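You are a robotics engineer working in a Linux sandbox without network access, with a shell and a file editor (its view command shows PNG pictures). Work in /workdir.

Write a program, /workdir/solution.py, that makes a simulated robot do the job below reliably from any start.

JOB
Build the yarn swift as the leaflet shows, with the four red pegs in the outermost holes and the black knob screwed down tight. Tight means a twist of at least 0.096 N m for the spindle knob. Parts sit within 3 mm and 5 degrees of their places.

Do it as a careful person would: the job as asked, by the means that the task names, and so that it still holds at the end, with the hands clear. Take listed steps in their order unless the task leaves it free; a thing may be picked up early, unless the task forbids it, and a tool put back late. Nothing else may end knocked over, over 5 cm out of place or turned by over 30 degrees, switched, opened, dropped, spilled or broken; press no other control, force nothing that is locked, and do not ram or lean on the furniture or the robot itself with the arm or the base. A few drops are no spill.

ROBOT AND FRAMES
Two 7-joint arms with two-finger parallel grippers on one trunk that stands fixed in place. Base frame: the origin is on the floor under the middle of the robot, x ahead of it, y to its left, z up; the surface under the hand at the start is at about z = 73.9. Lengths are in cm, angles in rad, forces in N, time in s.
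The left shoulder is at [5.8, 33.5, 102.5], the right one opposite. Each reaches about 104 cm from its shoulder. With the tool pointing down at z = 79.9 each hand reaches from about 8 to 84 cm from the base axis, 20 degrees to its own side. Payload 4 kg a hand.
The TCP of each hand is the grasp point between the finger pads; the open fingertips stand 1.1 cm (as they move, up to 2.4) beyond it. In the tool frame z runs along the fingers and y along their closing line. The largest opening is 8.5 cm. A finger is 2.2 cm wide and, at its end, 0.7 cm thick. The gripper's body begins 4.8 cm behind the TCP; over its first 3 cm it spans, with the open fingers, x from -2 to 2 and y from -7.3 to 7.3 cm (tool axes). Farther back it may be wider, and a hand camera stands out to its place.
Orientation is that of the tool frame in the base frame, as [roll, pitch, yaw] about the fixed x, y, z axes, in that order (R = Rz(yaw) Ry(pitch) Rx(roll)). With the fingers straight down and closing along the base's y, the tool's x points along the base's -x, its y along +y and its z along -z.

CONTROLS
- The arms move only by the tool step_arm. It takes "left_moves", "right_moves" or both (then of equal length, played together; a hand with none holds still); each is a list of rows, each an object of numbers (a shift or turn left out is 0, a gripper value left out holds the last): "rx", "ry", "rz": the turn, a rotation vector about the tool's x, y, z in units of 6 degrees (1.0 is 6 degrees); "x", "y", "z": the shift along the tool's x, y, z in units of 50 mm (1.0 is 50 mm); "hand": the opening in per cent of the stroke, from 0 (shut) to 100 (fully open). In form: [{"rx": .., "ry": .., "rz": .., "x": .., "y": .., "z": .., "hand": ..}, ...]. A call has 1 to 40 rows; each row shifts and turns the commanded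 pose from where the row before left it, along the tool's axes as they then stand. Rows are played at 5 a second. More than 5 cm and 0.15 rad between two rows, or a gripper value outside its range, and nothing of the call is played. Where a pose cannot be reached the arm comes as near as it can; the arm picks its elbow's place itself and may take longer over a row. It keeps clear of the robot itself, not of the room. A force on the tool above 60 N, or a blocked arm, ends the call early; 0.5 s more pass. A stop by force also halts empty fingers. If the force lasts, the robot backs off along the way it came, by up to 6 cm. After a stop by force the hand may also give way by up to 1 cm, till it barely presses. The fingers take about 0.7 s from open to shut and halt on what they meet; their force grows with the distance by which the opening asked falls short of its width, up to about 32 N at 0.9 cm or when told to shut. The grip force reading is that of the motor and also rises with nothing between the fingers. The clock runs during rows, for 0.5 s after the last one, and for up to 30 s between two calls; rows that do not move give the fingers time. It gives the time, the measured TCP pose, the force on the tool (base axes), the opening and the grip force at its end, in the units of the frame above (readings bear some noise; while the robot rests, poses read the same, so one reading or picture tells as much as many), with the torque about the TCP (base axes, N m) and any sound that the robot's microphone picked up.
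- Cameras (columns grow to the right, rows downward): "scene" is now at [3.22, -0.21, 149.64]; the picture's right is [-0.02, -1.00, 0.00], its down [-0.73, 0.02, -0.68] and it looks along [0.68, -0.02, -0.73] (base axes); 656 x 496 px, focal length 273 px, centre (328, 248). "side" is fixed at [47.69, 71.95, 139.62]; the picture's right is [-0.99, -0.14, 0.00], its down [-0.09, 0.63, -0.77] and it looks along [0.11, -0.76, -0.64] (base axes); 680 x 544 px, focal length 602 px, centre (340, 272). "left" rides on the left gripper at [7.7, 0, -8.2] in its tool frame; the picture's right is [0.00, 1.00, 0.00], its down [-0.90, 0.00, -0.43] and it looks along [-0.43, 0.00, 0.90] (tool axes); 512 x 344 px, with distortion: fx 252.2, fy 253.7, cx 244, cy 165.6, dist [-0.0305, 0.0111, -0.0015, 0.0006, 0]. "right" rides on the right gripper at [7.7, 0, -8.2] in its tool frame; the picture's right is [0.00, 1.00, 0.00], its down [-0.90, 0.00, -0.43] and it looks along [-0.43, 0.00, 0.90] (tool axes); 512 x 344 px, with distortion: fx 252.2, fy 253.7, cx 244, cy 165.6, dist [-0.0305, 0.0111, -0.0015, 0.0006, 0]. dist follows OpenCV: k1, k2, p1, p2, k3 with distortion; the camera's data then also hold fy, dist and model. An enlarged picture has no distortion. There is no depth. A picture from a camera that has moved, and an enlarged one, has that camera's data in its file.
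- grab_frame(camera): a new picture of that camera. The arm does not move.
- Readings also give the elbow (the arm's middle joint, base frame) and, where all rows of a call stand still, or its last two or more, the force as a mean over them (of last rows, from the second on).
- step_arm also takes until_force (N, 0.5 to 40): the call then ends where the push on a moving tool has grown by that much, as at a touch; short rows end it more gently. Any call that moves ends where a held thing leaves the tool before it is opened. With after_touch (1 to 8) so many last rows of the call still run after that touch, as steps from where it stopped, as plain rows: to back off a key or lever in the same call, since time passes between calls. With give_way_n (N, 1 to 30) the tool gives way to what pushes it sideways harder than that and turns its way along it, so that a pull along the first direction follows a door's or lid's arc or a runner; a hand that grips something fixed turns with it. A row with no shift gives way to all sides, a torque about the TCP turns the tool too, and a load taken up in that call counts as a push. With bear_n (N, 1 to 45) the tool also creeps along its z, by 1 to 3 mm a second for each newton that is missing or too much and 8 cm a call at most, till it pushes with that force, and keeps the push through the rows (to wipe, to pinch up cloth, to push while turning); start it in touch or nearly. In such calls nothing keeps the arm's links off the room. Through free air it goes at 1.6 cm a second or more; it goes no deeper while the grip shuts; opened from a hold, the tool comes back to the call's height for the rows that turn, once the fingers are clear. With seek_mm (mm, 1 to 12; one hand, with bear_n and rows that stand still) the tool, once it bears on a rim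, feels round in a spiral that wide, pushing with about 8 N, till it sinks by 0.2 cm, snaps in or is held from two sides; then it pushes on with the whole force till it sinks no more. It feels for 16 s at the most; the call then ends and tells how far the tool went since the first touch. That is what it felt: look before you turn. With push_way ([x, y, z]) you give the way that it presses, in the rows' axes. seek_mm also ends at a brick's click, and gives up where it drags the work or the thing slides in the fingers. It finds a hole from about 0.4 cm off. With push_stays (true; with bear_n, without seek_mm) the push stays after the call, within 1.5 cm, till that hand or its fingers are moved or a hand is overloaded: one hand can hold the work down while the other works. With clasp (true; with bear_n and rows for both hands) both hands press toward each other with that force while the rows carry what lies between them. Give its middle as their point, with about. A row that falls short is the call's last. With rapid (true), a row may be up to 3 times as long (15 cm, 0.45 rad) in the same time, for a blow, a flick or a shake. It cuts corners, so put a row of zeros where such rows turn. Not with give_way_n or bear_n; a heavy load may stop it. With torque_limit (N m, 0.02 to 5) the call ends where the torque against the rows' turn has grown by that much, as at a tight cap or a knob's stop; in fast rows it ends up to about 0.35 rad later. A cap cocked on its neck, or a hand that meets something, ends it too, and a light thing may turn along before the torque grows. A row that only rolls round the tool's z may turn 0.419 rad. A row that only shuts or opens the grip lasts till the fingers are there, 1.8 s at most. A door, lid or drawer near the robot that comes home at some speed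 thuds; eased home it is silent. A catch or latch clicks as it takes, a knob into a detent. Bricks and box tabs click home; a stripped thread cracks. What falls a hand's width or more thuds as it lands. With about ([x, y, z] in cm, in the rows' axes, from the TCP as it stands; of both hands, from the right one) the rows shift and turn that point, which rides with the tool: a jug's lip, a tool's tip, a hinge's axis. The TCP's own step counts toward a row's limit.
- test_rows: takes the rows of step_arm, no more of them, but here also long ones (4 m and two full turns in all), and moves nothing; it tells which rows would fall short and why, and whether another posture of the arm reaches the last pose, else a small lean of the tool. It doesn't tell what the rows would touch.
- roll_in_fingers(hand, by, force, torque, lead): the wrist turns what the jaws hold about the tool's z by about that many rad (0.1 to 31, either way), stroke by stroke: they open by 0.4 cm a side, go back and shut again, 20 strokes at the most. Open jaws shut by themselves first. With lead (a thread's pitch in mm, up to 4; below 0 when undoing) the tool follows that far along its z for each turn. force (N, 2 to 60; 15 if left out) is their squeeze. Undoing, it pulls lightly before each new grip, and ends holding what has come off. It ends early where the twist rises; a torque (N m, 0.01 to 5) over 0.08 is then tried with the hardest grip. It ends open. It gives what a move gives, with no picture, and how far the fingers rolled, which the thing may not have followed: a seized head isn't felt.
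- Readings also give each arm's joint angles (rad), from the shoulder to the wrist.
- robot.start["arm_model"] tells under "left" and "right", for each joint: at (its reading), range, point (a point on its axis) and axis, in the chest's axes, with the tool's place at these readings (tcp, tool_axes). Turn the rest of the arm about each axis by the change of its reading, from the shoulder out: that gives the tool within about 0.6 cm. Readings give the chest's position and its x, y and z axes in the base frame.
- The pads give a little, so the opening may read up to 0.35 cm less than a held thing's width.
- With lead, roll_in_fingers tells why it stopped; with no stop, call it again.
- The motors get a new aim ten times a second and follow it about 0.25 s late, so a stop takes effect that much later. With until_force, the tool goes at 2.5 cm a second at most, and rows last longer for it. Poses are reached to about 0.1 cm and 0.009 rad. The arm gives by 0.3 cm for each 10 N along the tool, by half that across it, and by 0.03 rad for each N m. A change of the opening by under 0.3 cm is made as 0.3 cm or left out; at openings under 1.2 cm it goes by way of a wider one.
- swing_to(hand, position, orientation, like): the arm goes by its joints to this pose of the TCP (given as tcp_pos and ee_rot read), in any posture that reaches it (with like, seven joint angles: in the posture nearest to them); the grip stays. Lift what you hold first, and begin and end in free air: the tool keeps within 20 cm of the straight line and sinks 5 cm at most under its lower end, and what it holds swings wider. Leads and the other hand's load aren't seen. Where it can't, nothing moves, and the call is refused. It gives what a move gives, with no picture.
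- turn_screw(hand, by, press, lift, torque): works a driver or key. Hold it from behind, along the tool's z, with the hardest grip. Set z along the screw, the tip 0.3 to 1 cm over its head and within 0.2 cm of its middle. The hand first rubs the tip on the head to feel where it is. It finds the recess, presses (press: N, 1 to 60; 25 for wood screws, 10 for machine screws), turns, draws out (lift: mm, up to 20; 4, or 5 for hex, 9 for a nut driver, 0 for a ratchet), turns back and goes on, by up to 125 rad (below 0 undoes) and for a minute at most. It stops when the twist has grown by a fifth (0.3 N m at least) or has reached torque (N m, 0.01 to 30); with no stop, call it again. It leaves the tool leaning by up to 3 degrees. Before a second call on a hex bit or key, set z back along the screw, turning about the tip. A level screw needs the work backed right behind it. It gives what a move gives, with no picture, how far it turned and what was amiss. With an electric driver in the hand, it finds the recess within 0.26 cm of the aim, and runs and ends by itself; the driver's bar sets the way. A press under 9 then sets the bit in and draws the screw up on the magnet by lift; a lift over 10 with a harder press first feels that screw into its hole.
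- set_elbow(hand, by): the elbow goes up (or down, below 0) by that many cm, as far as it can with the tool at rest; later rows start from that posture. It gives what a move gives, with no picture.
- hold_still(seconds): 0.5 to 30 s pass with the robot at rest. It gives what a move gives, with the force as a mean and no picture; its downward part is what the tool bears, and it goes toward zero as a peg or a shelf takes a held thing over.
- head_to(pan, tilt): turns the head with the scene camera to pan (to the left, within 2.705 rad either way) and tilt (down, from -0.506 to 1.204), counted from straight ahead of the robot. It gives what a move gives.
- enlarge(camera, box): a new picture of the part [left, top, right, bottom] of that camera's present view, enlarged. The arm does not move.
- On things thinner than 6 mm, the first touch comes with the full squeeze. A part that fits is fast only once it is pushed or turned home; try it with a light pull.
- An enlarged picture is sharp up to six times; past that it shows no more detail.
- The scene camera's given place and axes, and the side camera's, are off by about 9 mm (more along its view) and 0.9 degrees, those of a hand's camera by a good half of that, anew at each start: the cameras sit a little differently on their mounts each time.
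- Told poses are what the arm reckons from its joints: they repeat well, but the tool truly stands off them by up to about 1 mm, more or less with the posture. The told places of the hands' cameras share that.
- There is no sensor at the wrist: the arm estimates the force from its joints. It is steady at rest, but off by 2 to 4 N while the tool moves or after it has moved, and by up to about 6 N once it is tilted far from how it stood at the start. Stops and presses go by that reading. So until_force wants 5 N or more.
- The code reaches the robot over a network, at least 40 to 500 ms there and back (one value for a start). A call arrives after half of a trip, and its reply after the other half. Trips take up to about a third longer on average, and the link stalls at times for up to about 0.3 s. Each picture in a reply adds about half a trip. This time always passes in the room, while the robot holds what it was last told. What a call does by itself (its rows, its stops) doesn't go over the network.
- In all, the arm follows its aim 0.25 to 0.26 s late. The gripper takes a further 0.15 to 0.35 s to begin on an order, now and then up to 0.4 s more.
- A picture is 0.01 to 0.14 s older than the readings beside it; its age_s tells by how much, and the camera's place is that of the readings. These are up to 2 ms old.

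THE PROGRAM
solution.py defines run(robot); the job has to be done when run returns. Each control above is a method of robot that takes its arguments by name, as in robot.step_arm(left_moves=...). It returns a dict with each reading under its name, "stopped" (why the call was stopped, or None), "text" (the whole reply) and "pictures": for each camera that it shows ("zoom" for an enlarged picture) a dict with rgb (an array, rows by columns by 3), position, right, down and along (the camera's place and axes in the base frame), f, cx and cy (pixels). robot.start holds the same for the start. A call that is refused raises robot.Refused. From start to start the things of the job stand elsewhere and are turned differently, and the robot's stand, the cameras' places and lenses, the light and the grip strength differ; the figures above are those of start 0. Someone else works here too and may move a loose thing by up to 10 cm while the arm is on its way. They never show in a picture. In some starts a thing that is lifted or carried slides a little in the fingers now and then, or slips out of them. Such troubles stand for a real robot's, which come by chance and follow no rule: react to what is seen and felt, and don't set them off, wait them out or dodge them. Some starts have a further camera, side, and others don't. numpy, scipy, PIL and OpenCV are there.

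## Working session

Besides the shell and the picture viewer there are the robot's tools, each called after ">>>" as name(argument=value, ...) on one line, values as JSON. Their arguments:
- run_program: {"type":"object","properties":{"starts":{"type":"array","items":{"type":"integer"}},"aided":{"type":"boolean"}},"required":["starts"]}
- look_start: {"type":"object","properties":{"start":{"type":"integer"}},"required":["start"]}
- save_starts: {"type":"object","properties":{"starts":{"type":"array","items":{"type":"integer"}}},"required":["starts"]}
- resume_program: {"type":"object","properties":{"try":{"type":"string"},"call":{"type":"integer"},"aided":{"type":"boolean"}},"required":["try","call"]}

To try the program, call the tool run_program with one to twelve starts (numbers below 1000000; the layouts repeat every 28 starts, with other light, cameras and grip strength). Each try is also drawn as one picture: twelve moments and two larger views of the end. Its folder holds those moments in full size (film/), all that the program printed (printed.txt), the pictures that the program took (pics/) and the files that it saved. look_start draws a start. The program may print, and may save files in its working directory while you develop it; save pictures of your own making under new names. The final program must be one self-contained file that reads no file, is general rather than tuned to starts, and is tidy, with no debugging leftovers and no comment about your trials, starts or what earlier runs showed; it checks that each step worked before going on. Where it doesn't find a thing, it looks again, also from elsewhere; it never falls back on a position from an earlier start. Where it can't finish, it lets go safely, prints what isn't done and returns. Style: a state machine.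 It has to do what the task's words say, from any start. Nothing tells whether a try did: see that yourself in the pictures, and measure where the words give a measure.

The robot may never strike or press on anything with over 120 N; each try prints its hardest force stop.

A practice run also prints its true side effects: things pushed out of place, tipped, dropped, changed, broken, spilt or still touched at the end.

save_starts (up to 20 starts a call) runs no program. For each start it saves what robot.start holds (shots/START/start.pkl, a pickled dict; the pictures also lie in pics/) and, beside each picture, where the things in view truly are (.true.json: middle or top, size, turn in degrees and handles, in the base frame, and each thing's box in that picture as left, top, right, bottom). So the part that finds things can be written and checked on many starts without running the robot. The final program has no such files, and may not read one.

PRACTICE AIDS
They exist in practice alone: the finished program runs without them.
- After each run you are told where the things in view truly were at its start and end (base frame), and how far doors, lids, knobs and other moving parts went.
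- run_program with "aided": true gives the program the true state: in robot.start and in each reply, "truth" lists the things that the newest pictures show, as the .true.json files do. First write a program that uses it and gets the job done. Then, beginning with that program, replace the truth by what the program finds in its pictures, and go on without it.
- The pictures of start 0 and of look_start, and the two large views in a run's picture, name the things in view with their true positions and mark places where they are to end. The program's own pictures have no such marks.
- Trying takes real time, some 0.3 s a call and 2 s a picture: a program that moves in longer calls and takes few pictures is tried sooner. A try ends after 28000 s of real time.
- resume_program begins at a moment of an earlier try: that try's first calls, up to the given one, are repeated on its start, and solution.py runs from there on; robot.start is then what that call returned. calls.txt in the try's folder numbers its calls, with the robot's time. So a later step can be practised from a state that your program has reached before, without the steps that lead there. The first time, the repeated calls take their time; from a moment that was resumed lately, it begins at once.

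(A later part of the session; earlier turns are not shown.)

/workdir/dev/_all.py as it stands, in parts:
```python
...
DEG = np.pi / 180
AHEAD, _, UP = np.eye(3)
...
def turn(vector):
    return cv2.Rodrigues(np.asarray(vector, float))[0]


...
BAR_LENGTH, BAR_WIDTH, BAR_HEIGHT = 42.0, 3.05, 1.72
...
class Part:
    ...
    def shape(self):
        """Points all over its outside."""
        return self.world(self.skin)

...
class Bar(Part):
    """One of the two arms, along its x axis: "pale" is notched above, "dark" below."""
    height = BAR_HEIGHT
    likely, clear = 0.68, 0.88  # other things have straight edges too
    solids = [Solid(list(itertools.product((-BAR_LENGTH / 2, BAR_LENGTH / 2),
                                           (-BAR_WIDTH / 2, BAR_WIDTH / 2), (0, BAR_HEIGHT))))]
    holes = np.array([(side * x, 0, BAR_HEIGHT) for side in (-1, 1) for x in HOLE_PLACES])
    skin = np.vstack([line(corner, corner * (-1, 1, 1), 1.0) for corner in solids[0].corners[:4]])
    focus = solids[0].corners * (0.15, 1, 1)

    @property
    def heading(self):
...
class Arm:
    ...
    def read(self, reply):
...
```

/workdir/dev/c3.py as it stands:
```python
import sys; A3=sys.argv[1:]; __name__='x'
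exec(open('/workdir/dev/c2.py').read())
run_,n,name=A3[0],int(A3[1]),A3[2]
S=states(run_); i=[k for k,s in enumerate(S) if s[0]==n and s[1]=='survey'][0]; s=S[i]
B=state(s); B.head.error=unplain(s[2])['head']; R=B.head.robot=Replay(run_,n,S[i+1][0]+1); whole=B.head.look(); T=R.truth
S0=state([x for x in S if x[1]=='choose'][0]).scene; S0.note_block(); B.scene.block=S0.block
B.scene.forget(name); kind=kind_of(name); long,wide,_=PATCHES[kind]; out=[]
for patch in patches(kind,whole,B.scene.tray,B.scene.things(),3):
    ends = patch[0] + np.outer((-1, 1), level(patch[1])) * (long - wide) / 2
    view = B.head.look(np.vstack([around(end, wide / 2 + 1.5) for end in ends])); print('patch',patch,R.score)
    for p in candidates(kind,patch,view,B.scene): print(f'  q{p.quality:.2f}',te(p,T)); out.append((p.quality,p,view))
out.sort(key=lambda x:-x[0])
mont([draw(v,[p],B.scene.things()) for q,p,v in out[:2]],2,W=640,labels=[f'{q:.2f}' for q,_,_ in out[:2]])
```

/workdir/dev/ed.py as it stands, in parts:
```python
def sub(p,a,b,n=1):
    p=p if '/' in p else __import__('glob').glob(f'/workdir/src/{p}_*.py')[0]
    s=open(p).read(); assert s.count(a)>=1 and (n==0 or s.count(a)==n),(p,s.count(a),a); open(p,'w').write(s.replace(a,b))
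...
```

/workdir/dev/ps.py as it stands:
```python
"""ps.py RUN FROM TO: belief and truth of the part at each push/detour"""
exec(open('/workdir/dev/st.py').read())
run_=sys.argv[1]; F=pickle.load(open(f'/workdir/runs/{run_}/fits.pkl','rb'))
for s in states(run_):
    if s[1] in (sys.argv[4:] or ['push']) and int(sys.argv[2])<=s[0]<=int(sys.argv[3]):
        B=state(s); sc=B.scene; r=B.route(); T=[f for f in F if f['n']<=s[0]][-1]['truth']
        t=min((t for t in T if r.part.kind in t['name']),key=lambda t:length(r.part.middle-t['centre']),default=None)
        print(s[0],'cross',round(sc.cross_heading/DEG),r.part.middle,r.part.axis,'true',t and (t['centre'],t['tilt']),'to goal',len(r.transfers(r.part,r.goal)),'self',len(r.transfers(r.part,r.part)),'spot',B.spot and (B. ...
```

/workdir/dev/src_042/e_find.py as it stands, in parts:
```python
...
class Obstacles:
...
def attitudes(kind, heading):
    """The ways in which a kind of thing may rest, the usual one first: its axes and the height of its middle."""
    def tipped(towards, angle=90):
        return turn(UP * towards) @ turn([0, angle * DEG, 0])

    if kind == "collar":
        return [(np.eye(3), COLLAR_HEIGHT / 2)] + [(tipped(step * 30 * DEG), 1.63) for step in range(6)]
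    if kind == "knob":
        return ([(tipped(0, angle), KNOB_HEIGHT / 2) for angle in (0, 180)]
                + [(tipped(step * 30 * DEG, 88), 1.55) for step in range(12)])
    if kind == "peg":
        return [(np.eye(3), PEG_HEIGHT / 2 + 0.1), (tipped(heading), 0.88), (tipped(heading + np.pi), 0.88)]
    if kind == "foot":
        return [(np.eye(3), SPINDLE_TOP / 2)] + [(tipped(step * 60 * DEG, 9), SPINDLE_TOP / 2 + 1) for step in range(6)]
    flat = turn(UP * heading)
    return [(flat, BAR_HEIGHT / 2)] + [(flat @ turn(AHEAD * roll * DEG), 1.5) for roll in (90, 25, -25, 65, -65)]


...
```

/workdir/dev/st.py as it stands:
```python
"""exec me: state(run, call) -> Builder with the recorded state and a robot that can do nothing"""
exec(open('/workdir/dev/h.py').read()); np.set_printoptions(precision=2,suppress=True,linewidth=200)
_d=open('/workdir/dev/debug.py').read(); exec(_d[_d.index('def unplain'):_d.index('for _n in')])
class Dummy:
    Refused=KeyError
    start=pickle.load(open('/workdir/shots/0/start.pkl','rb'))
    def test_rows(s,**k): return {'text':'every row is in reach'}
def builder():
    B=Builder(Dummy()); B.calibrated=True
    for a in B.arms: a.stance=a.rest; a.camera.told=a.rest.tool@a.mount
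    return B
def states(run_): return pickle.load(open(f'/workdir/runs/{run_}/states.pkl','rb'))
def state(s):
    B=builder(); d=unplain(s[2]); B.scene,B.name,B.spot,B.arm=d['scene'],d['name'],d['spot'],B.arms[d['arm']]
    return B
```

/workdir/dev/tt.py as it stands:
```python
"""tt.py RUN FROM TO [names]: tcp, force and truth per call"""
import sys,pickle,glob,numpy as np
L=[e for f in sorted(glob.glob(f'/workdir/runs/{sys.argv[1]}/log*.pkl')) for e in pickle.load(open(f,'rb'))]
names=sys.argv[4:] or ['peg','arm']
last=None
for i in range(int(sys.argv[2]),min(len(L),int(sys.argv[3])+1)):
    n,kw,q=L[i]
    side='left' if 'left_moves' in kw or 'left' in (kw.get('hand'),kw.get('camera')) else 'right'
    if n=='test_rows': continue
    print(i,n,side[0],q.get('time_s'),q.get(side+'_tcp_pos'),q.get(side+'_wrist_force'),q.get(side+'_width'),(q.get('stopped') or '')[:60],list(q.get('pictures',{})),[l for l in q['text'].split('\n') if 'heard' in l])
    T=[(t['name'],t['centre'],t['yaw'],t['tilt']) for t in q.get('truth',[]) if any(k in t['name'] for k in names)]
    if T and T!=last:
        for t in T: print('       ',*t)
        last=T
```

```bash
cd /workdir && awk '/^227|call 227/,0' runs/042_start203/trace.txt | head -5; grep -n "" runs/042_start203/trace.txt | sed -n '1,3p'; grep -n "dark" runs/042_start203/trace.txt | sed -n '20,110p' | cut -c1-200
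```

```text
INJECTED DROP dark at [59.4  -7.9  86.85] call 227
line_up: the dark is not in the hand
[227] t=242.0 RECOVER dark right
[231] t=249.8 SURVEY dark right
   [236] #122 sighting s pale q0.94 moved [-0.07  0.02 -0.  ] err [ 0.04  0.06 -0.02] tilt 0.1/0 dyaw 0.3
1:[0] t=0 CALIBRATE foot left
2:   [9] #1 fit_whole_bar s pale q0.74 moved [ 0.09  0.   -0.1 ] err [-1.09 -3.09 -0.72] tilt 0.6/0 dyaw 1.4
3:   [9] #3 fit_whole_bar s pale q0.74 moved [-0.01  0.01 -0.02] err [ 0.04  4.47 -0.64] tilt 0.4/0 dyaw 1.3
117:   [248] #206 candidates l dark q1.00 moved [ 0. -0. -0.] err [-15.36  25.35  -5.3 ] tilt 63.5/12 dyaw 42.4
118:   [248] #207 candidates l dark q0.99 moved [ 1.18 -0.2  -1.44] err [-15.17  25.19  -4.76] tilt 63.5/12 dyaw 42.4
119:   [248] #208 candidates l dark q0.99 moved [ 0. -0. -0.] err [-15.17  25.18  -4.76] tilt 63.5/12 dyaw 42.4
120:[253] t=280.2 CHOOSE dark right
121:[254] t=280.2 FETCH dark right
123:   [260] #260 sight r dark q0.40 moved [-0.04 -0.36 -0.25] err [-14.9   24.56  -4.25] tilt 63.5/12 dyaw 42.3
124:   [260] #261 sight r dark q0.39 moved [-0.   -0.07 -0.05] err [-14.9  24.5  -4.3] tilt 63.6/12 dyaw 42.3
125:   [260] #262 sight r dark q0.38 moved [0.01 0.   0.  ] err [-14.89  24.56  -4.24] tilt 116.5/12 dyaw 42.3
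126:fetch: the dark is not where it was
127:[263] t=288.0 RECOVER dark right
128:[264] t=295.2 SURVEY dark right
130:   [275] #328 candidates s dark q0.89 moved [ 1.97  1.19 -0.  ] err [ 3.59 -1.16 -3.6 ] tilt 65.2/12 dyaw -6.9
131:   [276] #344 candidates s dark q0.95 moved [0.73 0.29 1.29] err [-22.14  -8.95  -3.13] tilt 66.0/12 dyaw 42.7
132:   [276] #345 candidates s dark q1.00 moved [0.12 0.72 0.01] err [-22.02  -8.22  -3.12] tilt 66.0/12 dyaw 42.7
133:[277] t=302.2 CHOOSE dark right
134:[278] t=302.2 FETCH dark right
136:   [282] #349 sight r dark q0.45 moved [ 0.49 -0.35 -0.44] err [-21.65  -9.3   -3.57] tilt 64.8/12 dyaw 42.6
137:   [282] #350 sight r dark q0.45 moved [-0.15 -0.92 -0.07] err [-21.79 -10.22  -3.64] tilt 64.7/12 dyaw 42.6
138:   [283] #354 candidates r dark q0.96 moved [-0.62  0.1   0.26] err [-23.85  -6.09  -4.16] tilt 89.3/12 dyaw 42.4
139:   [283] #355 candidates r dark q0.96 moved [-0.  0.  0.] err [-23.85  -6.09  -4.16] tilt 89.3/12 dyaw 42.4
140:fetch: the dark is not where it was
141:[285] t=312.7 RECOVER dark right
142:[286] t=319.9 SURVEY dark right
145:   [297] #416 candidates s dark q0.85 moved [ 0.01 -0.24  0.23] err [ 1.62 -2.36 -3.59] tilt 65.2/12 dyaw -6.9
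146:   [297] #417 candidates s dark q0.91 moved [ 3.72  2.26 -0.  ] err [ 5.34 -0.09 -3.6 ] tilt 65.2/12 dyaw -6.9
147:   [298] #433 candidates s dark q0.98 moved [0.6  0.2  1.05] err [-22.07  -9.32  -3.38] tilt 65.8/12 dyaw 42.7
148:   [298] #434 candidates s dark q1.00 moved [0.19 1.17 0.01] err [-21.88  -8.15  -3.36] tilt 65.8/12 dyaw 42.7
149:   [303] #483 candidates l dark q1.00 moved [-0.  0.  0.] err [-15.03  38.73  -3.29] tilt 65.6/12 dyaw 42.7
150:   [313] #610 candidates r dark q1.00 moved [ 0.95 -0.16 -1.1 ] err [-19.98   2.77  -5.52] tilt 63.8/12 dyaw 42.4
151:   [313] #611 candidates r dark q1.00 moved [ 0. -0. -0.] err [-19.98   2.77  -5.53] tilt 63.8/12 dyaw 42.4
152:   [313] #612 candidates r dark q1.00 moved [ 0.92 -0.16 -1.07] err [-19.73   2.76  -4.9 ] tilt 63.8/12 dyaw 42.4
153:   [313] #613 candidates r dark q1.00 moved [ 0. -0. -0.] err [-19.73   2.76  -4.9 ] tilt 63.8/12 dyaw 42.4
154:   [313] #614 candidates r dark q1.00 moved [ 0.9  -0.15 -1.05] err [-19.52   2.75  -4.37] tilt 63.9/12 dyaw 42.4
155:   [313] #615 candidates r dark q1.00 moved [ 0. -0. -0.] err [-19.52   2.75  -4.37] tilt 63.9/12 dyaw 42.4
156:[317] t=373.4 CHOOSE dark right
157:[318] t=373.4 FETCH dark right
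159:   [324] #664 sight l dark q0.44 moved [ 1.03 -0.1   0.29] err [-18.33   2.64  -3.75] tilt 64.3/12 dyaw 42.1
160:   [324] #665 sight l dark q0.43 moved [ 0.02  0.08 -0.08] err [-18.3    2.71  -3.83] tilt 64.4/12 dyaw 42.0
161:   [324] #666 sight l dark q0.43 moved [-0.09 -0.52  0.02] err [-18.42   2.12  -3.73] tilt 115.6/12 dyaw 42.1
162:fetch: the dark is not where it was
163:[327] t=380.9 RECOVER dark left
164:[328] t=387.7 SURVEY dark left
167:   [339] #729 candidates s dark q0.86 moved [ 0.   -0.25  0.23] err [ 1.62 -2.36 -3.59] tilt 65.2/12 dyaw -6.9
168:   [339] #730 candidates s dark q0.86 moved [-0.01 -0.   -0.  ] err [ 1.61 -2.37 -3.59] tilt 65.2/12 dyaw -6.9
169:   [340] #746 candidates s dark q0.98 moved [0.6  0.21 1.05] err [-22.03  -9.06  -3.37] tilt 65.8/12 dyaw 42.7
170:   [340] #747 candidates s dark q0.98 moved [0.05 0.3  0.  ] err [-21.98  -8.76  -3.37] tilt 65.8/12 dyaw 42.7
171:   [345] #793 candidates l dark q0.95 moved [ 1.39 -0.24 -1.65] err [-13.85  36.45  -6.08] tilt 63.2/12 dyaw 42.2
172:   [345] #794 candidates l dark q0.95 moved [ 0.   -0.   -0.01] err [-13.84  36.45  -6.08] tilt 63.2/12 dyaw 42.2
173:   [345] #795 candidates l dark q0.94 moved [ 1.36 -0.24 -1.62] err [-13.58  36.45  -5.44] tilt 63.3/12 dyaw 42.2
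174:   [345] #796 candidates l dark q1.00 moved [-0.41  0.32  0.56] err [-13.99  36.77  -4.88] tilt 63.4/12 dyaw 42.3
175:   [345] #797 candidates l dark q0.93 moved [ 1.33 -0.23 -1.58] err [-13.37  36.45  -4.9 ] tilt 63.3/12 dyaw 42.2
176:   [345] #798 candidates l dark q0.93 moved [ 0.   -0.   -0.01] err [-13.37  36.44  -4.91] tilt 63.3/12 dyaw 42.2
177:   [346] #832 candidates l dark q1.00 moved [-0.66  0.11 -0.77] err [17.24 26.82 -5.19] tilt 64.2/12 dyaw 42.4
178:   [346] #833 candidates l dark q1.00 moved [-0.  0. -0.] err [17.24 26.82 -5.19] tilt 64.2/12 dyaw 42.4
179:   [346] #834 candidates l dark q1.00 moved [-0.63  0.11 -0.74] err [17.02 26.97 -4.56] tilt 64.2/12 dyaw 42.4
180:   [346] #835 candidates l dark q1.00 moved [-0.  0. -0.] err [17.02 26.97 -4.57] tilt 64.2/12 dyaw 42.4
181:   [346] #836 candidates l dark q1.00 moved [-0.62  0.11 -0.72] err [16.83 27.09 -4.04] tilt 64.2/12 dyaw 42.4
182:   [346] #837 candidates l dark q1.00 moved [-0.  0. -0.] err [16.83 27.09 -4.05] tilt 64.2/12 dyaw 42.4
183:[350] t=420.7 CHOOSE dark left
184:[350] t=420.7 DETOUR dark left
185:   [355] #864 sight l dark q0.43 moved [-1.42  0.22  0.42] err [15.38 27.34 -3.59] tilt 64.2/12 dyaw 42.1
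186:   [355] #865 sight l dark q0.42 moved [0.01 0.04 0.09] err [15.39 27.38 -3.51] tilt 64.1/12 dyaw 42.2
187:   [355] #866 sight l dark q0.37 moved [0.04 0.21 0.1 ] err [15.42 27.55 -3.49] tilt 116.0/12 dyaw 42.1
188:   [357] #894 candidates l dark q0.94 moved [ 0.57 -0.27  1.07] err [29.29 14.09 -3.35] tilt 66.4/12 dyaw 29.2
189:   [357] #895 candidates l dark q0.94 moved [-0.   -0.02  0.01] err [29.29 14.07 -3.34] tilt 66.4/12 dyaw 29.1
190:detour: the dark is not where it was
191:[358] t=425.0 RECOVER dark left
192:[359] t=433.9 SURVEY dark left
194:   [370] #951 candidates s dark q0.86 moved [ 0.64  0.38 -0.01] err [ 2.25 -1.98 -3.6 ] tilt 65.2/12 dyaw -6.9
195:   [371] #967 candidates s dark q0.96 moved [ 0.44 -0.07  0.7 ] err [-22.44  -9.3   -3.73] tilt 65.6/12 dyaw 42.6
196:   [371] #968 candidates s dark q0.96 moved [ 0. -0.  0.] err [-22.44  -9.3   -3.73] tilt 65.6/12 dyaw 42.6
197:   [376] #990 candidates l dark q0.86 moved [-0.21 -0.2  -0.18] err [-0.12 -1.59 -3.23] tilt 154.6/12 dyaw -1.5
198:   [376] #994 candidates l dark q0.96 moved [-0.36  0.43 -0.57] err [ 0.33 -1.03 -4.39] tilt 64.4/12 dyaw -3.9
199:   [376] #995 candidates l dark q0.94 moved [ 0.12  0.02 -0.21] err [ 0.45 -1.01 -4.6 ] tilt 64.5/12 dyaw -3.9
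200:   [376] #996 candidates l dark q0.87 moved [-0.28  0.4  -0.43] err [ 0.31 -0.2  -2.05] tilt 64.5/12 dyaw -3.8
201:   [376] #997 candidates l dark q0.87 moved [-0. -0. -0.] err [ 0.31 -0.2  -2.05] tilt 64.5/12 dyaw -3.8
202:   [377] #1048 candidates l dark q1.00 moved [-0.54  0.09  0.88] err [-19.79  11.57  -3.54] tilt 65.7/12 dyaw 42.5
203:   [377] #1049 candidates l dark q1.00 moved [-0.  0.  0.] err [-19.79  11.58  -3.54] tilt 65.7/12 dyaw 42.5
204:   [377] #1050 candidates l dark q1.00 moved [-0.52  0.09  0.85] err [-19.47  11.59  -2.97] tilt 65.7/12 dyaw 42.5
205:   [377] #1051 candidates l dark q1.00 moved [-0.  0.  0.] err [-19.47  11.59  -2.97] tilt 65.7/12 dyaw 42.5
206:   [377] #1052 candidates l dark q1.00 moved [-0.51  0.09  0.83] err [-19.21  11.61  -2.49] tilt 65.7/12 dyaw 42.5
207:   [377] #1053 candidates l dark q1.00 moved [-0.  0.  0.] err [-19.21  11.61  -2.49] tilt 65.7/12 dyaw 42.5
208:   [383] #1162 candidates l dark q0.91 moved [ 1.44 -0.25 -1.76] err [-11.94  47.48  -6.18] tilt 63.2/12 dyaw 42.2
209:   [383] #1163 candidates l dark q0.90 moved [ 0.01 -0.01 -0.02] err [-11.92  47.46  -6.19] tilt 63.2/12 dyaw 42.2
210:   [383] #1164 candidates l dark q0.86 moved [ 1.4  -0.25 -1.71] err [-11.7   47.3   -5.53] tilt 63.2/12 dyaw 42.3
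211:   [383] #1165 candidates l dark q0.85 moved [ 0.01 -0.01 -0.01] err [-11.7   47.29  -5.55] tilt 63.2/12 dyaw 42.2
212:   [383] #1166 candidates l dark q1.00 moved [-0.34  0.06  0.55] err [-13.22  47.44  -2.78] tilt 65.5/12 dyaw 42.5
213:   [383] #1167 candidates l dark q1.00 moved [-0.  0.  0.] err [-13.22  47.44  -2.78] tilt 65.5/12 dyaw 42.5
214:   [384] #1201 candidates l dark q0.93 moved [-0.63  0.11 -0.72] err [17.26 26.81 -5.15] tilt 64.2/12 dyaw 42.4
215:   [384] #1202 candidates l dark q0.93 moved [-0.  0. -0.] err [17.26 26.81 -5.15] tilt 64.2/12 dyaw 42.4
216:   [384] #1203 candidates l dark q0.91 moved [-0.61  0.1  -0.7 ] err [17.05 26.96 -4.52] tilt 64.2/12 dyaw 42.4
```

```bash
cd /workdir && python3 dev/tt.py 042_start203 228 232 arm foot | tail -4; python3 dev/c3.py 042_start203 231 dark | cut -c1-150; cp dev/m.png dev/m0.png; python3 dev/f.py 042_start203 206 345 832; python3 -c "
import cv2,numpy as np
a,b=cv2.imread('dev/m0.png'),cv2.imread('dev/m.png'); W=max(a.shape[1],b.shape[1])
cv2.imwrite('dev/m.png',np.vstack([np.pad(x,((0,0),(0,W-x.shape[1]),(0,0))) for x in (a,b)]))"; cat src/c_fit.py
```

```text
229 step_arm r 246.9 [59.4, -7.89, 86.86] [-1.2, -0.3, 0.4] 4.09  [] []
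230 step_arm r 248.3 [59.38, -7.92, 90.29] [-0.6, -2.8, 0.0] 4.09  [] []
231 step_arm r 249.8 [59.39, -7.92, 94.82] [-0.1, 0.7, -1.2] 4.09  [] []
232 step_arm r 251.2 [59.39, -7.92, 94.82] [-0.2, 0.4, -1.4] 4.09  [] []
patch (array([ 62.78, -10.31,  76.51]), np.float64(0.5333333333333334)) 0.9797896812356227
  q0.49 (array([ 1.24, -1.03, -2.9 ]), 12, np.float64(2.8))
  q0.15 (array([ 1.74, -1.99, -3.94]), 12, np.float64(83.5))
  q0.04 (array([ 1.11, -1.33, -3.08]), 12, np.float64(9.5))
  q0.04 (array([-0.44, -2.3 , -2.74]), 12, np.float64(155.1))
  q0.24 (array([ 1.62, -2.36, -3.6 ]), 12, np.float64(65.2))
  q0.02 (array([ 1.6 , -1.87, -2.85]), 12, np.float64(57.4))
patch (array([ 37.98, -17.53,  76.51]), np.float64(1.4095238095238096)) 0.985574264890676
  q0.19 (array([-22.38,  -8.43,  -4.13]), 12, np.float64(177.2))
  q0.33 (array([-22.66,  -9.68,  -3.36]), 12, np.float64(87.1))
  q0.37 (array([-22.34,  -9.45,  -4.05]), 12, np.float64(149.7))
  q0.25 (array([-21.7 ,  -5.7 ,  -4.16]), 12, np.float64(155.1))
  q0.57 (array([-22.48,  -9.55,  -3.73]), 12, np.float64(65.6))
  q0.21 (array([-23.3 ,  -9.31,  -3.77]), 12, np.float64(114.0))
patch (array([65.48, -1.89, 76.51]), np.float64(2.1333333333333337)) 0.9861229921110161


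# ---------------------------------------------------------------- pictures and outline fitting

class View:
    """A picture without distortion, with its camera and what stands in its way."""

    def __init__(self, picture, camera):
        axes = np.c_[picture["right"], picture["down"], picture["along"]]
        self.told = pose(picture["position"], Rotation.from_matrix(axes).as_matrix())
        self.focal, self.centre = picture["f"], np.array([picture["cx"], picture["cy"]])
        self.rgb = np.sqrt(cv2.GaussianBlur(picture["rgb"].astype(np.float32) ** 2, (0, 0), 0.8))
        self.size = np.array(self.rgb.shape[1::-1])
        self.camera, self.hidden_by = camera, camera.hidden_by

    @property
    def frame(self):
        return self.told @ self.camera.error

    @property
    def eye(self):
        return self.frame[:3, 3]

    def depth(self, points):
        return (points - self.eye) @ self.frame[:3, 2]

    def project(self, points, frame=None):
        frame = self.frame if frame is None else frame
        seen = (points - frame[:3, 3]) @ frame[:3, :3]
        return seen[..., :2] / np.maximum(seen[..., 2:], 0.5) * self.focal + self.centre

    def on_plane(self, pixels, height):
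        flat = (np.asarray(pixels, float) - self.centre) / self.focal
        rays = flat @ self.frame[:3, :2].T + self.frame[:3, 2]
        return self.eye + rays * (height - self.eye[2]) / np.minimum(rays[..., 2:], -1e-3)

    def sample(self, pixels, image=None):
        return cv2.remap(self.rgb if image is None else image, pixels.astype(np.float32), None,
                         cv2.INTER_LINEAR, borderMode=cv2.BORDER_REPLICATE)

    def shows(self, points, hidden_by=()):
        pixels = self.project(points)
        shown = (self.depth(points) > 3) & np.all((pixels > 3) & (pixels < self.size - 4), axis=1)
        for thing in (*self.hidden_by, *hidden_by):
            if shown.any():
                shown[shown] = ~thing.hides(self.eye, points[shown])
        return shown


class Camera:
    """A camera of the robot; `error` is how it truly sits against its told pose."""

    def __init__(self, robot, name):
        self.robot, self.name = robot, name
        self.error, self.hidden_by = np.eye(4), []
        self.lens = View(robot.start["pictures"][name], self)
        self.told = self.lens.told

    def look(self, points=None):
        """A new view: the whole, or enlarged to show these points."""
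        size = self.lens.size
        corner, span = np.zeros(2), size
        if points is not None:
            pixels = np.clip(self.lens.project(points, self.told @ self.error), 0, size)
            span = size * np.clip(1.25 * max(np.ptp(pixels, axis=0) / size) + 0.04, 1 / 6, 1)
            corner = np.clip((pixels.min(0) + pixels.max(0) - span) / 2, 0, size - span)
        box = [int(edge) for edge in (*corner, *(corner + span))]
        view = View(self.robot.enlarge(camera=self.name, box=box)["pictures"]["zoom"], self)
        self.told = view.told
        return view


class Edges:
    """The visible outline of a part in one view, and where the picture has edges near it."""
    CONTRAST = 1.5  # grey levels a pixel

    def __init__(self, part, view, hidden_by):
        points, tangents = part.outline(view)
        shown = view.shows(part.world(points), hidden_by)
        self.view, self.points = view, points[shown]
        self.world = part.world(self.points)
        self.pixels = view.project(self.world)
        along = view.project(part.world(self.points + 0.01 * tangents[shown])) - self.pixels
        self.normals = along[:, ::-1] * (1, -1) / np.maximum(length(along), 1e-9)[:, None]
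        self.grain = view.depth(self.world) / view.focal  # cm a pixel
        self.noise = np.maximum(0.5, (0.04 if part.kind == "knob" else 0.02) / self.grain)

    def support(self, motions, trials, coarseness):
        """How well each trial, a mix of the outline's motions, lays it on edges of the right direction."""
        shrink = float(min(1, np.median(self.grain) / coarseness))
        image = cv2.resize(self.view.rgb, None, fx=shrink, fy=shrink, interpolation=cv2.INTER_AREA)
        du, dv = np.gradient(image, axis=1), np.gradient(image, axis=0)
        uu, uv, vv = (du * du).sum(2), (du * dv).sum(2), (dv * dv).sum(2)
        whole = uu + vv + 4 * self.CONTRAST ** 2
        shares = [(c * c * uu + 2 * c * s * uv + s * s * vv) / whole for c, s, _ in ring(1, 0, 24)[:12]]
        maps = np.array([cv2.GaussianBlur(np.pad(share ** 4, 1), (0, 0), 0.8) for share in shares])
        bins = np.rint(np.arctan2(*self.normals.T[::-1]) * 12 / np.pi).astype(int) % 12
        total, stride = np.zeros(len(trials)), len(bins) // 100 + 1
        for index in range(0, len(bins), stride):
            pixels = self.view.project(self.world[index] + trials @ motions[:, index])
            u, v = np.clip((pixels + 0.5) * shrink + 1, 0, np.array(image.shape[1::-1]) + 1).astype(int).T
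            total += maps[bins[index], v, u]
        return total * stride

    def match(self, reach):
        """Finds, across the outline, the likeliest edge within `reach` cm."""
        width = np.maximum(reach / self.grain, 3 * self.noise + 0.5)
        steps = np.arange(-int(width.max()) - 2, int(width.max()) + 3)
        spots = self.pixels[:, None] + steps[:, None] * self.normals[:, None]
        sideways = self.normals[:, None, ::-1] * (1.5, -1.5)
        left, right = self.view.sample(spots + sideways), self.view.sample(spots - sideways)
        light = (left ** 2 + right ** 2 + self.view.sample(spots) ** 2) / 3  # a lens blurs light, not grey levels
        across = length(np.gradient(light, axis=1)) / np.sqrt(4 * light.mean((1, 2)) + 1)[:, None]
        peak = (across[:, 1:-1] > across[:, :-2]) & (across[:, 1:-1] >= across[:, 2:])
        peak &= (across > np.maximum(self.CONTRAST, length(left - right) / 2))[:, 1:-1]
        merit = peak * np.sqrt(across[:, 1:-1]) * np.maximum(0, 1.2 - (steps[1:-1] / width[:, None]) ** 2)
        rows, best = np.arange(len(merit)), merit.argmax(1) + 1
        before, top, after = (across[rows, best + k] for k in (-1, 0, 1))
        offset = steps[best] + 0.5 * (after - before) / np.maximum(2 * top - before - after, 1e-6)
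        self.found = merit.max(1) > 0
        self.targets = self.pixels + np.where(self.found, offset, 0)[:, None] * self.normals
        return self

    def errors(self, part):
        miss = self.view.project(part.world(self.points)) - self.targets
        return (miss * self.normals).sum(1) / self.noise


def likely_changes(outlines, moved, spread, count):
    """Searches a grid over all that `spread` allows for the few best changes of pose."""
    motions = [np.array([moved(step).world(edges.points) - edges.world for step in np.diag(spread) * 1e-3]) * 1e3
               for edges in outlines]
    across = np.hstack([((edges.view.project(edges.world + motion * 1e-3) - edges.pixels) * edges.normals).sum(2)
                        * edges.grain * 1e3 for edges, motion in zip(outlines, motions)])
    sizes, ways = np.linalg.eigh(across @ across.T / across.shape[1])
    sizes = np.sqrt(np.maximum(sizes, 1e-12))
    coarseness = max(0.04, 0.7 * np.median(outlines[0].grain))
    while np.prod(2 * (2.5 * sizes // coarseness) + 1) > 30000:
        coarseness *= 1.15
    grid = np.stack(np.meshgrid(*[np.arange(-n, n + 1) for n in 2.5 * sizes // coarseness]), -1).reshape(-1, 6)
    grid = grid[length(grid * coarseness / sizes) < 2.7]
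    trials = (grid * coarseness / sizes) @ ways.T
    score = sum(edges.support(motion, trials, coarseness * 1.2) for edges, motion in zip(outlines, motions))
    best = []
    while len(best) < count and score.max() > 0:
        best.append(trials[score.argmax()] * spread)
        score[length(grid - grid[score.argmax()]) < 2.5] = 0
    return best


def fit(part, views, shift, tilt=(0, 0, 0), axes=np.eye(3), about=None, hidden_by=(), tries=3):
    """The part, moved so that its outline lies on the views' edges; the share that does is its quality.

    `shift` and `tilt` tell how far it may be off along and about `axes`, which stand at `about`.
    """
    about = part.middle if about is None else about
    spread = np.r_[shift, tilt]

    def moved(change):
        return part.moved(axes @ change[:3], turn(axes @ change[3:]), about)

    def outlines(change):
        every = [Edges(moved(change), view, hidden_by) for view in views]
        return [edges for edges in every if len(edges.points) >= 12]

    def refined(change):
        for width in (0.2, 0.14, 0.1, 0.06, 0.06):
            matches = [edges.match(width) for edges in outlines(change)]
            if not matches:
                return 0.0, change
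            found, ease = np.concatenate([edges.found for edges in matches]), width / 0.06

            def errors(trial):
                there = moved(trial)
                return np.concatenate([edges.errors(there) for edges in matches]) / ease, found * 0.2 * ease ** 2

            change = solve(errors, spread, change, rounds=2)
        return np.mean(found / (1 + (errors(change)[0] / 2) ** 4)), change

    def merit(outcome):
        return outcome[0] - 0.01 * np.sum((outcome[1] / np.maximum(spread, 1e-9)) ** 2)

    first = outlines(np.zeros(6))
    starts = [np.zeros(6)] + (likely_changes(first, moved, spread, tries) if first and tries else [])
    quality, change = max(map(refined, starts), key=merit)
    result = moved(change)
    result.quality = float(quality)
    return result
```

View /workdir/dev/m.png

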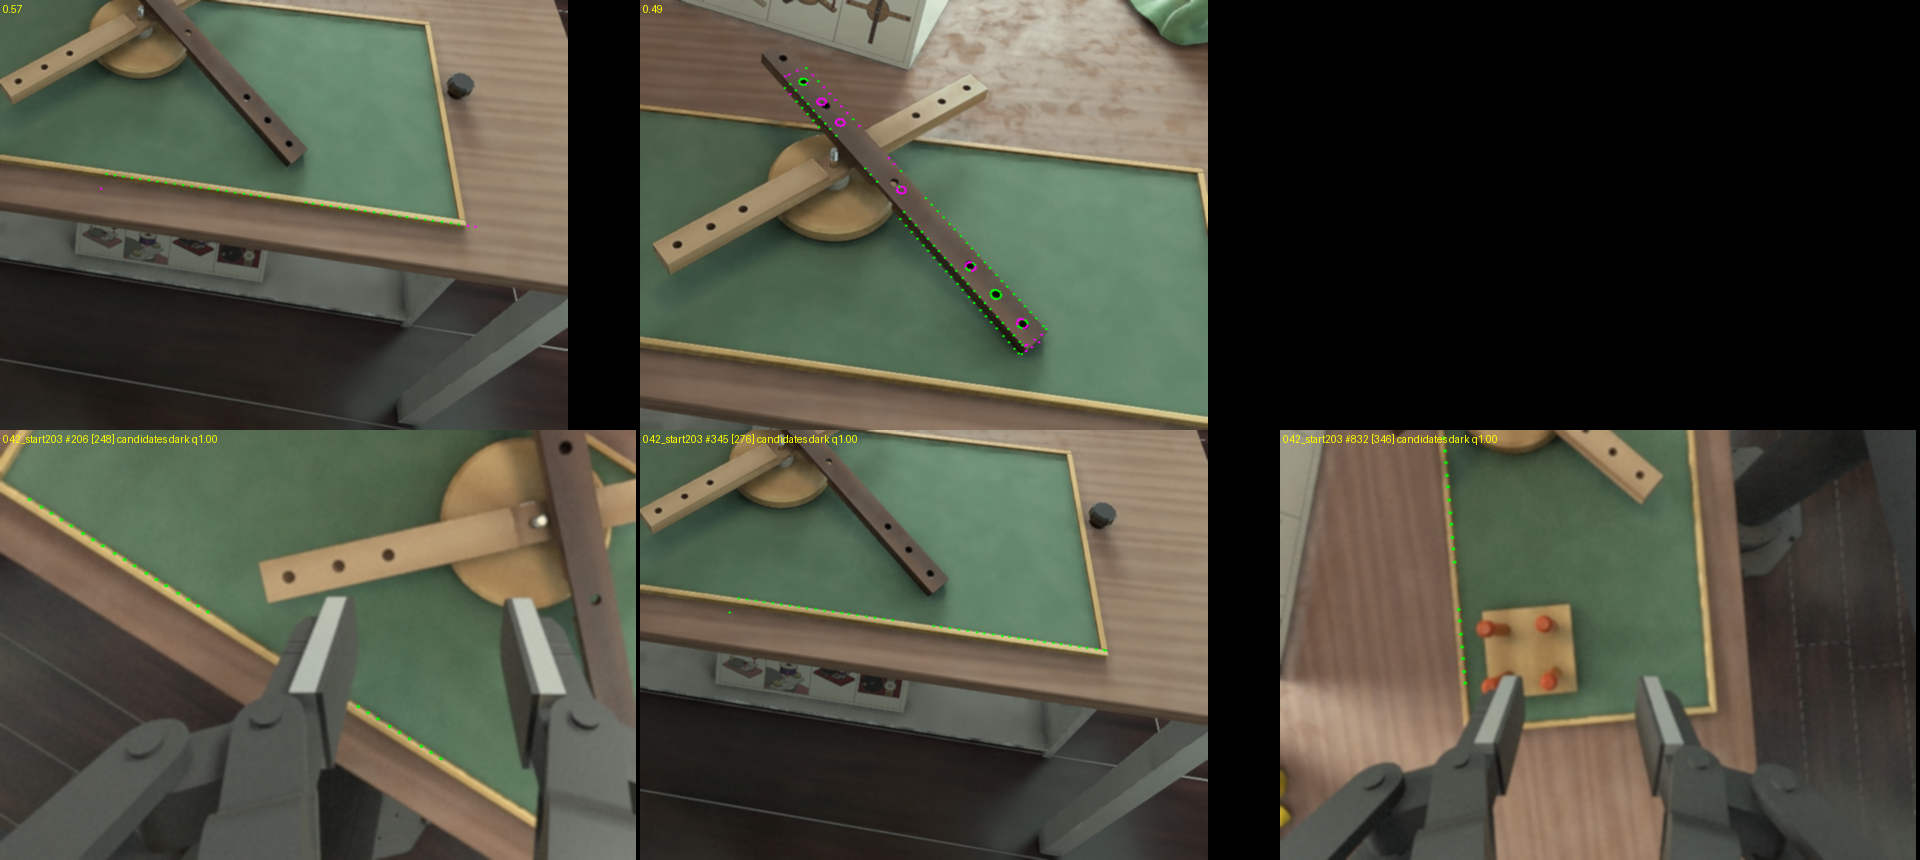

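```bash
cd /workdir && python3 - <<'E'
exec(open('/workdir/dev/ed.py').read())
if 'slanted' not in open('/workdir/src/e_find.py').read():
    sub('e','''    return [(flat, BAR_HEIGHT / 2)] + [(flat @ turn(AHEAD * roll * DEG), 1.5) for roll in (90, 25, -25, 65, -65)]
''','''    rolled = [(flat @ turn(AHEAD * roll * DEG), 1.5) for roll in (90, 25, -25, 65, -65)]
    slanted = [(tipped(heading, slope) @ turn(AHEAD * roll * DEG), 4.0) for roll in (0, 90) for slope in (9, -9)]
    return [(flat, BAR_HEIGHT / 2), *rolled, *slanted]
''')
    sub('b','likely, clear = 0.68, 0.88','likely, clear = 0.72, 0.88')
E
python3 dev/c3.py 042_start203 231 dark | cut -c1-150 | head -24
```

```text
patch (array([ 62.78, -10.31,  76.51]), np.float64(0.5333333333333334)) 0.9797896812356227
  q0.49 (array([ 1.24, -1.03, -2.9 ]), 12, np.float64(2.8))
  q0.15 (array([ 1.74, -1.99, -3.94]), 12, np.float64(83.5))
  q0.04 (array([ 1.11, -1.33, -3.08]), 12, np.float64(9.5))
  q0.04 (array([-0.44, -2.3 , -2.74]), 12, np.float64(155.1))
  q0.24 (array([ 1.62, -2.36, -3.6 ]), 12, np.float64(65.2))
  q0.02 (array([ 1.6 , -1.87, -2.85]), 12, np.float64(57.4))
  q0.48 (array([-0.02, -1.01, -1.65]), 12, np.float64(1.1))
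  q0.53 (array([ 0.17, -0.26, -0.66]), 12, np.float64(7.6))
  q0.21 (array([-0.99, -1.27, -2.21]), 12, np.float64(77.7))
  q0.45 (array([ 0.35, -0.68, -0.7 ]), 12, np.float64(81.5))
patch (array([ 37.98, -17.53,  76.51]), np.float64(1.4095238095238096)) 0.985574264890676
  q0.19 (array([-22.38,  -8.43,  -4.13]), 12, np.float64(177.2))
  q0.33 (array([-22.66,  -9.68,  -3.36]), 12, np.float64(87.1))
  q0.37 (array([-22.34,  -9.45,  -4.05]), 12, np.float64(149.7))
  q0.25 (array([-21.7 ,  -5.7 ,  -4.16]), 12, np.float64(155.1))
  q0.57 (array([-22.48,  -9.55,  -3.73]), 12, np.float64(65.6))
  q0.21 (array([-23.3 ,  -9.31,  -3.77]), 12, np.float64(114.0))
  q0.09 (array([-25.49,  -7.81,  -1.55]), 12, np.float64(173.9))
  q0.30 (array([-23.4 ,  -9.15,  -2.49]), 12, np.float64(172.7))
  q0.28 (array([-23.58,  -9.08,  -1.5 ]), 12, np.float64(87.8))
  q0.38 (array([-23.4 ,  -8.7 ,  -1.66]), 12, np.float64(86.4))
patch (array([65.48, -1.89, 76.51]), np.float64(2.1333333333333337)) 0.9861229921110161
  q0.58 (array([2.51, 6.04, 0.5 ]), 12, np.float64(176.3))
```

```bash
cd /workdir && python3 dev/ps.py 042_start213 880 3000 | cut -c1-200; python3 dev/tt.py 042_start213 670 780 peg | grep -v "enlarge\|test_rows" | awk '/step_arm/{h=$0} /peg/{n++; a=a" |"$4$5$6" "$8; if(n%4==0){print substr(h,1,60) a; a=""}}' | head -50
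```

```text
890 cross 139 [92.42 38.3  74.53] [ 0.06  1.   -0.02] true ([92.5, 38.3, 74.4], 90) to goal 0 self 0 spot None
951 cross 155 [92.43 38.3  74.52] [ 0.06  1.   -0.01] true ([92.5, 38.3, 74.4], 90) to goal 0 self 0 spot None
1016 cross 155 [91.25 39.07 74.46] [ 0.1   0.99 -0.  ] true ([91.3, 39.1, 74.4], 90) to goal 0 self 0 spot None
1076 cross 155 [92.2  38.14 74.41] [-0.09  1.    0.02] true ([92.2, 38.2, 74.4], 90) to goal 0 self 0 spot None
1137 cross 155 [90.07 41.05 74.46] [0.17 0.99 0.03] true ([90.1, 41.1, 74.4], 90) to goal 0 self 0 spot None
1223 cross 155 [62.19  8.05 78.37] [0. 0. 1.] true ([61.4, 3.4, 82.5], 0) to goal 0 self 0 spot None
1255 cross 155 [90.5  40.51 74.41] [0.09 1.   0.01] true ([90.5, 40.5, 74.4], 90) to goal 0 self 0 spot None
1315 cross 155 [91.38 39.33 74.42] [-0.09  1.    0.02] true ([91.4, 39.3, 74.4], 90) to goal 0 self 0 spot None
1373 cross 155 [87.52 40.75 74.42] [0.01 1.   0.01] true ([87.5, 40.8, 74.4], 90) to goal 0 self 0 spot None
1433 cross 169 [87.49 40.73 74.4 ] [0.01 1.   0.01] true ([87.5, 40.8, 74.4], 90) to goal 0 self 0 spot None
1498 cross 169 [83.9  41.41 74.39] [0.11 0.99 0.  ] true ([83.9, 41.4, 74.4], 90) to goal 0 self 0 spot None
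1557 cross 199 [83.91 41.35 74.4 ] [0.11 0.99 0.01] true ([83.9, 41.4, 74.4], 90) to goal 0 self 0 spot None
1654 cross 199 [81.77 44.71 74.42] [ 0.22  0.97 -0.01] true ([81.8, 44.7, 74.4], 90) to goal 0 self 0 spot None
1906 cross 199 [66.72 27.82 75.01] [-0.98 -0.22  0.02] true ([66.7, 27.8, 75.0], 90) to goal 0 self 0 spot None
1970 cross 168 [66.72 27.82 75.07] [-0.98 -0.22 -0.01] true ([66.7, 27.8, 75.0], 90) to goal 0 self 0 spot None
2032 cross 168 [70.02 28.44 75.12] [-0.99 -0.1  -0.01] true ([70.0, 28.4, 75.0], 90) to goal 0 self 0 spot None
2092 cross 212 [70.06 28.42 74.99] [-1.   -0.1   0.01] true ([70.0, 28.4, 75.0], 90) to goal 0 self 0 spot None
2167 cross 212 [68.22 27.84 75.01] [-1.   -0.03  0.02] true ([68.2, 27.8, 75.0], 90) to goal 0 self 0 spot None
670 step_arm l 1015.6 [58.03, 6.05, 85.7] [0.0, 1.3, -0.5] 1 |[64.0,44.2,76.1] 107 |[82.2,34.7,81.5] 3 |[58.2,5.9,85.1] 3 |[66.7,27.8,75.0] 90
673 step_arm l 1018.0 [58.02, 6.06, 85.91] [-0.1, 1.9, -1.0] |[64.0,44.2,76.1] 107 |[82.2,34.7,81.5] 3 |[58.2,5.9,85.3] 3 |[66.7,27.8,75.0] 90
676 step_arm l 1020.4 [58.02, 6.06, 86.09] [-1.4, 2.2, -1.0] |[64.0,44.2,76.1] 107 |[82.2,34.7,81.5] 3 |[58.2,5.9,85.5] 3 |[66.7,27.8,75.0] 90
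680 step_arm l 1024.1 [58.06, 6.05, 86.93] [-0.2, 4.1, -1.7] |[64.0,44.2,76.1] 107 |[82.2,34.7,81.5] 3 |[58.2,5.9,86.3] 3 |[66.7,27.8,75.0] 90
681 step_arm l 1025.9 [55.2, 7.36, 88.18] [-0.3, 1.7, -0.2]  |[64.0,44.2,76.1] 107 |[82.2,34.7,81.5] 3 |[55.4,7.2,87.6] 2 |[66.7,27.8,75.0] 90
688 step_arm l 1031.4 [57.9, 5.81, 86.68] [0.6, 1.8, 0.7] 1. |[64.0,44.2,76.1] 107 |[82.2,34.7,81.5] 3 |[58.1,5.7,86.1] 2 |[66.7,27.8,75.0] 90
691 step_arm l 1034.2 [57.84, 5.83, 85.88] [1.7, 2.2, 1.5] 1 |[64.0,44.2,76.1] 107 |[82.2,34.7,81.5] 3 |[58.0,5.7,85.3] 2 |[66.7,27.8,75.0] 90
694 step_arm l 1036.6 [57.94, 6.04, 85.8] [1.1, 2.1, 0.3] 1. |[64.0,44.2,76.1] 107 |[82.2,34.7,81.5] 3 |[58.1,5.9,85.2] 3 |[66.7,27.8,75.0] 90
697 step_arm l 1039.0 [58.04, 6.01, 85.9] [0.0, 3.2, -0.7] 1 |[64.0,44.2,76.1] 107 |[82.2,34.7,81.5] 3 |[58.2,5.9,85.3] 3 |[66.7,27.8,75.0] 90
703 step_arm l 1043.8 [58.02, 6.05, 85.75] [0.9, 2.0, 0.1] 1 |[64.0,44.2,76.1] 107 |[82.2,34.7,81.5] 3 |[58.2,5.9,85.2] 3 |[66.7,27.8,75.0] 90
706 step_arm l 1046.2 [58.01, 6.03, 85.64] [1.5, 2.8, 0.5] 1 |[64.0,44.2,76.1] 107 |[82.2,34.7,81.5] 3 |[58.2,5.9,85.1] 3 |[66.7,27.8,75.0] 90
709 step_arm l 1048.5 [58.02, 6.06, 85.56] [1.6, 3.3, -0.6]  |[64.0,44.2,76.1] 107 |[82.2,34.7,81.5] 3 |[58.2,5.9,85.0] 3 |[66.7,27.8,75.0] 90
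712 step_arm l 1050.9 [57.99, 6.04, 85.44] [0.7, 3.1, -0.6]  |[64.0,44.2,76.1] 107 |[82.2,34.7,81.5] 3 |[58.2,5.9,84.9] 3 |[66.7,27.8,75.0] 90
715 step_arm l 1053.3 [58.02, 6.06, 85.36] [1.5, 2.9, -1.3]  |[64.0,44.2,76.1] 107 |[82.2,34.7,81.5] 3 |[58.2,5.9,84.8] 3 |[66.7,27.8,75.0] 90
718 step_arm l 1055.7 [57.92, 6.03, 85.22] [0.7, 3.2, -0.3]  |[64.0,44.2,76.1] 107 |[82.2,34.6,81.6] 3 |[58.1,5.9,84.7] 3 |[66.7,27.8,75.0] 90
721 step_arm l 1058.1 [57.97, 6.01, 85.11] [0.8, 3.0, -1.1]  |[64.0,44.2,76.1] 107 |[82.2,34.6,81.6] 3 |[58.1,5.9,84.5] 3 |[66.7,27.8,75.0] 90
724 step_arm l 1060.5 [57.98, 6.02, 85.01] [-0.9, 2.0, 0.5]  |[64.0,44.2,76.1] 107 |[82.2,34.6,81.6] 3 |[58.1,5.9,84.4] 3 |[66.7,27.8,75.0] 90
727 step_arm l 1062.9 [57.95, 6.0, 84.82] [1.2, 2.6, 0.2] 1. |[64.0,44.2,76.1] 107 |[82.2,34.6,81.6] 3 |[58.1,5.9,84.2] 3 |[66.7,27.8,75.0] 90
730 step_arm l 1065.2 [57.96, 6.0, 84.6] [0.3, 3.2, -0.6] 1. |[64.0,44.2,76.1] 107 |[82.2,34.7,81.5] 4 |[58.1,5.9,84.0] 3 |[66.7,27.8,75.0] 90
733 step_arm l 1067.6 [57.96, 6.02, 84.4] [0.4, 3.2, -0.1] 1 |[64.0,44.2,76.1] 107 |[82.2,34.6,81.6] 3 |[58.1,5.9,83.8] 3 |[66.7,27.8,75.0] 90
736 step_arm l 1070.0 [57.93, 6.0, 84.18] [1.0, 2.6, 0.3] 1. |[64.0,44.2,76.1] 107 |[82.2,34.6,81.8] 2 |[58.1,5.9,83.6] 3 |[66.7,27.8,75.0] 90
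739 step_arm l 1072.3 [57.89, 5.97, 84.03] [0.3, 2.9, -0.2]  |[64.0,44.2,76.1] 107 |[82.2,34.6,81.9] 2 |[58.1,5.8,83.5] 3 |[66.7,27.8,75.0] 90
742 step_arm l 1074.8 [57.9, 5.94, 83.82] [-1.5, 2.6, -1.2]  |[64.0,44.2,76.1] 107 |[82.2,34.6,82.1] 2 |[58.1,5.8,83.3] 2 |[66.7,27.8,75.0] 90
742 step_arm l 1074.8 [57.9, 5.94, 83.82] [-1.5, 2.6, -1.2]  |[64.0,44.2,76.1] 107 |[82.2,34.6,82.0] 2 |[58.1,5.8,83.3] 2 |[66.7,27.8,75.0] 90
745 step_arm l 1077.1 [57.88, 5.94, 83.65] [-1.6, 2.8, -1.4] |[64.0,44.2,76.1] 107 |[82.1,34.6,82.2] 1 |[58.1,5.8,83.0] 2 |[66.7,27.8,75.0] 90
745 step_arm l 1077.1 [57.88, 5.94, 83.65] [-1.6, 2.8, -1.4] |[64.0,44.2,76.1] 107 |[82.1,34.6,82.2] 1 |[58.1,5.8,83.1] 2 |[66.7,27.8,75.0] 90
748 step_arm l 1079.5 [57.82, 5.81, 83.38] [-0.1, 2.7, -1.3] |[64.0,44.2,76.1] 107 |[82.1,34.5,82.4] 0 |[58.0,5.7,82.8] 2 |[66.7,27.8,75.0] 90
748 step_arm l 1079.5 [57.82, 5.81, 83.38] [-0.1, 2.7, -1.3] |[64.0,44.2,76.1] 107 |[82.1,34.6,82.3] 1 |[58.0,5.7,82.8] 2 |[66.7,27.8,75.0] 90
748 step_arm l 1079.5 [57.82, 5.81, 83.38] [-0.1, 2.7, -1.3] |[64.0,44.2,76.1] 107 |[82.1,34.6,82.3] 1 |[58.1,5.7,82.9] 2 |[66.7,27.8,75.0] 90
751 step_arm l 1081.9 [57.86, 5.81, 83.31] [-0.4, 2.7, -0.4] |[64.0,44.2,76.1] 107 |[82.1,34.5,82.5] 0 |[58.1,5.7,82.7] 2 |[66.7,27.8,75.0] 90
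754 step_arm l 1084.3 [57.84, 5.82, 83.43] [-0.9, 2.7, -1.5] |[64.0,44.2,76.1] 107 |[82.1,34.6,82.3] 1 |[58.0,5.7,82.9] 2 |[66.7,27.8,75.0] 90
755 step_arm l 1086.8 [57.84, 5.81, 83.43] [-1.0, 2.5, -1.4] |[64.0,44.2,76.1] 107 |[91.3,38.4,74.4] 90 |[57.2,6.3,82.5] 0 |[66.7,27.8,75.0] 90
756 step_arm l 1088.8 [57.83, 5.89, 91.75] [0.8, 2.6, -0.4]  |[64.0,44.2,76.1] 107 |[92.5,38.3,74.4] 90 |[57.2,6.3,82.5] 0 |[66.7,27.8,75.0] 90
```

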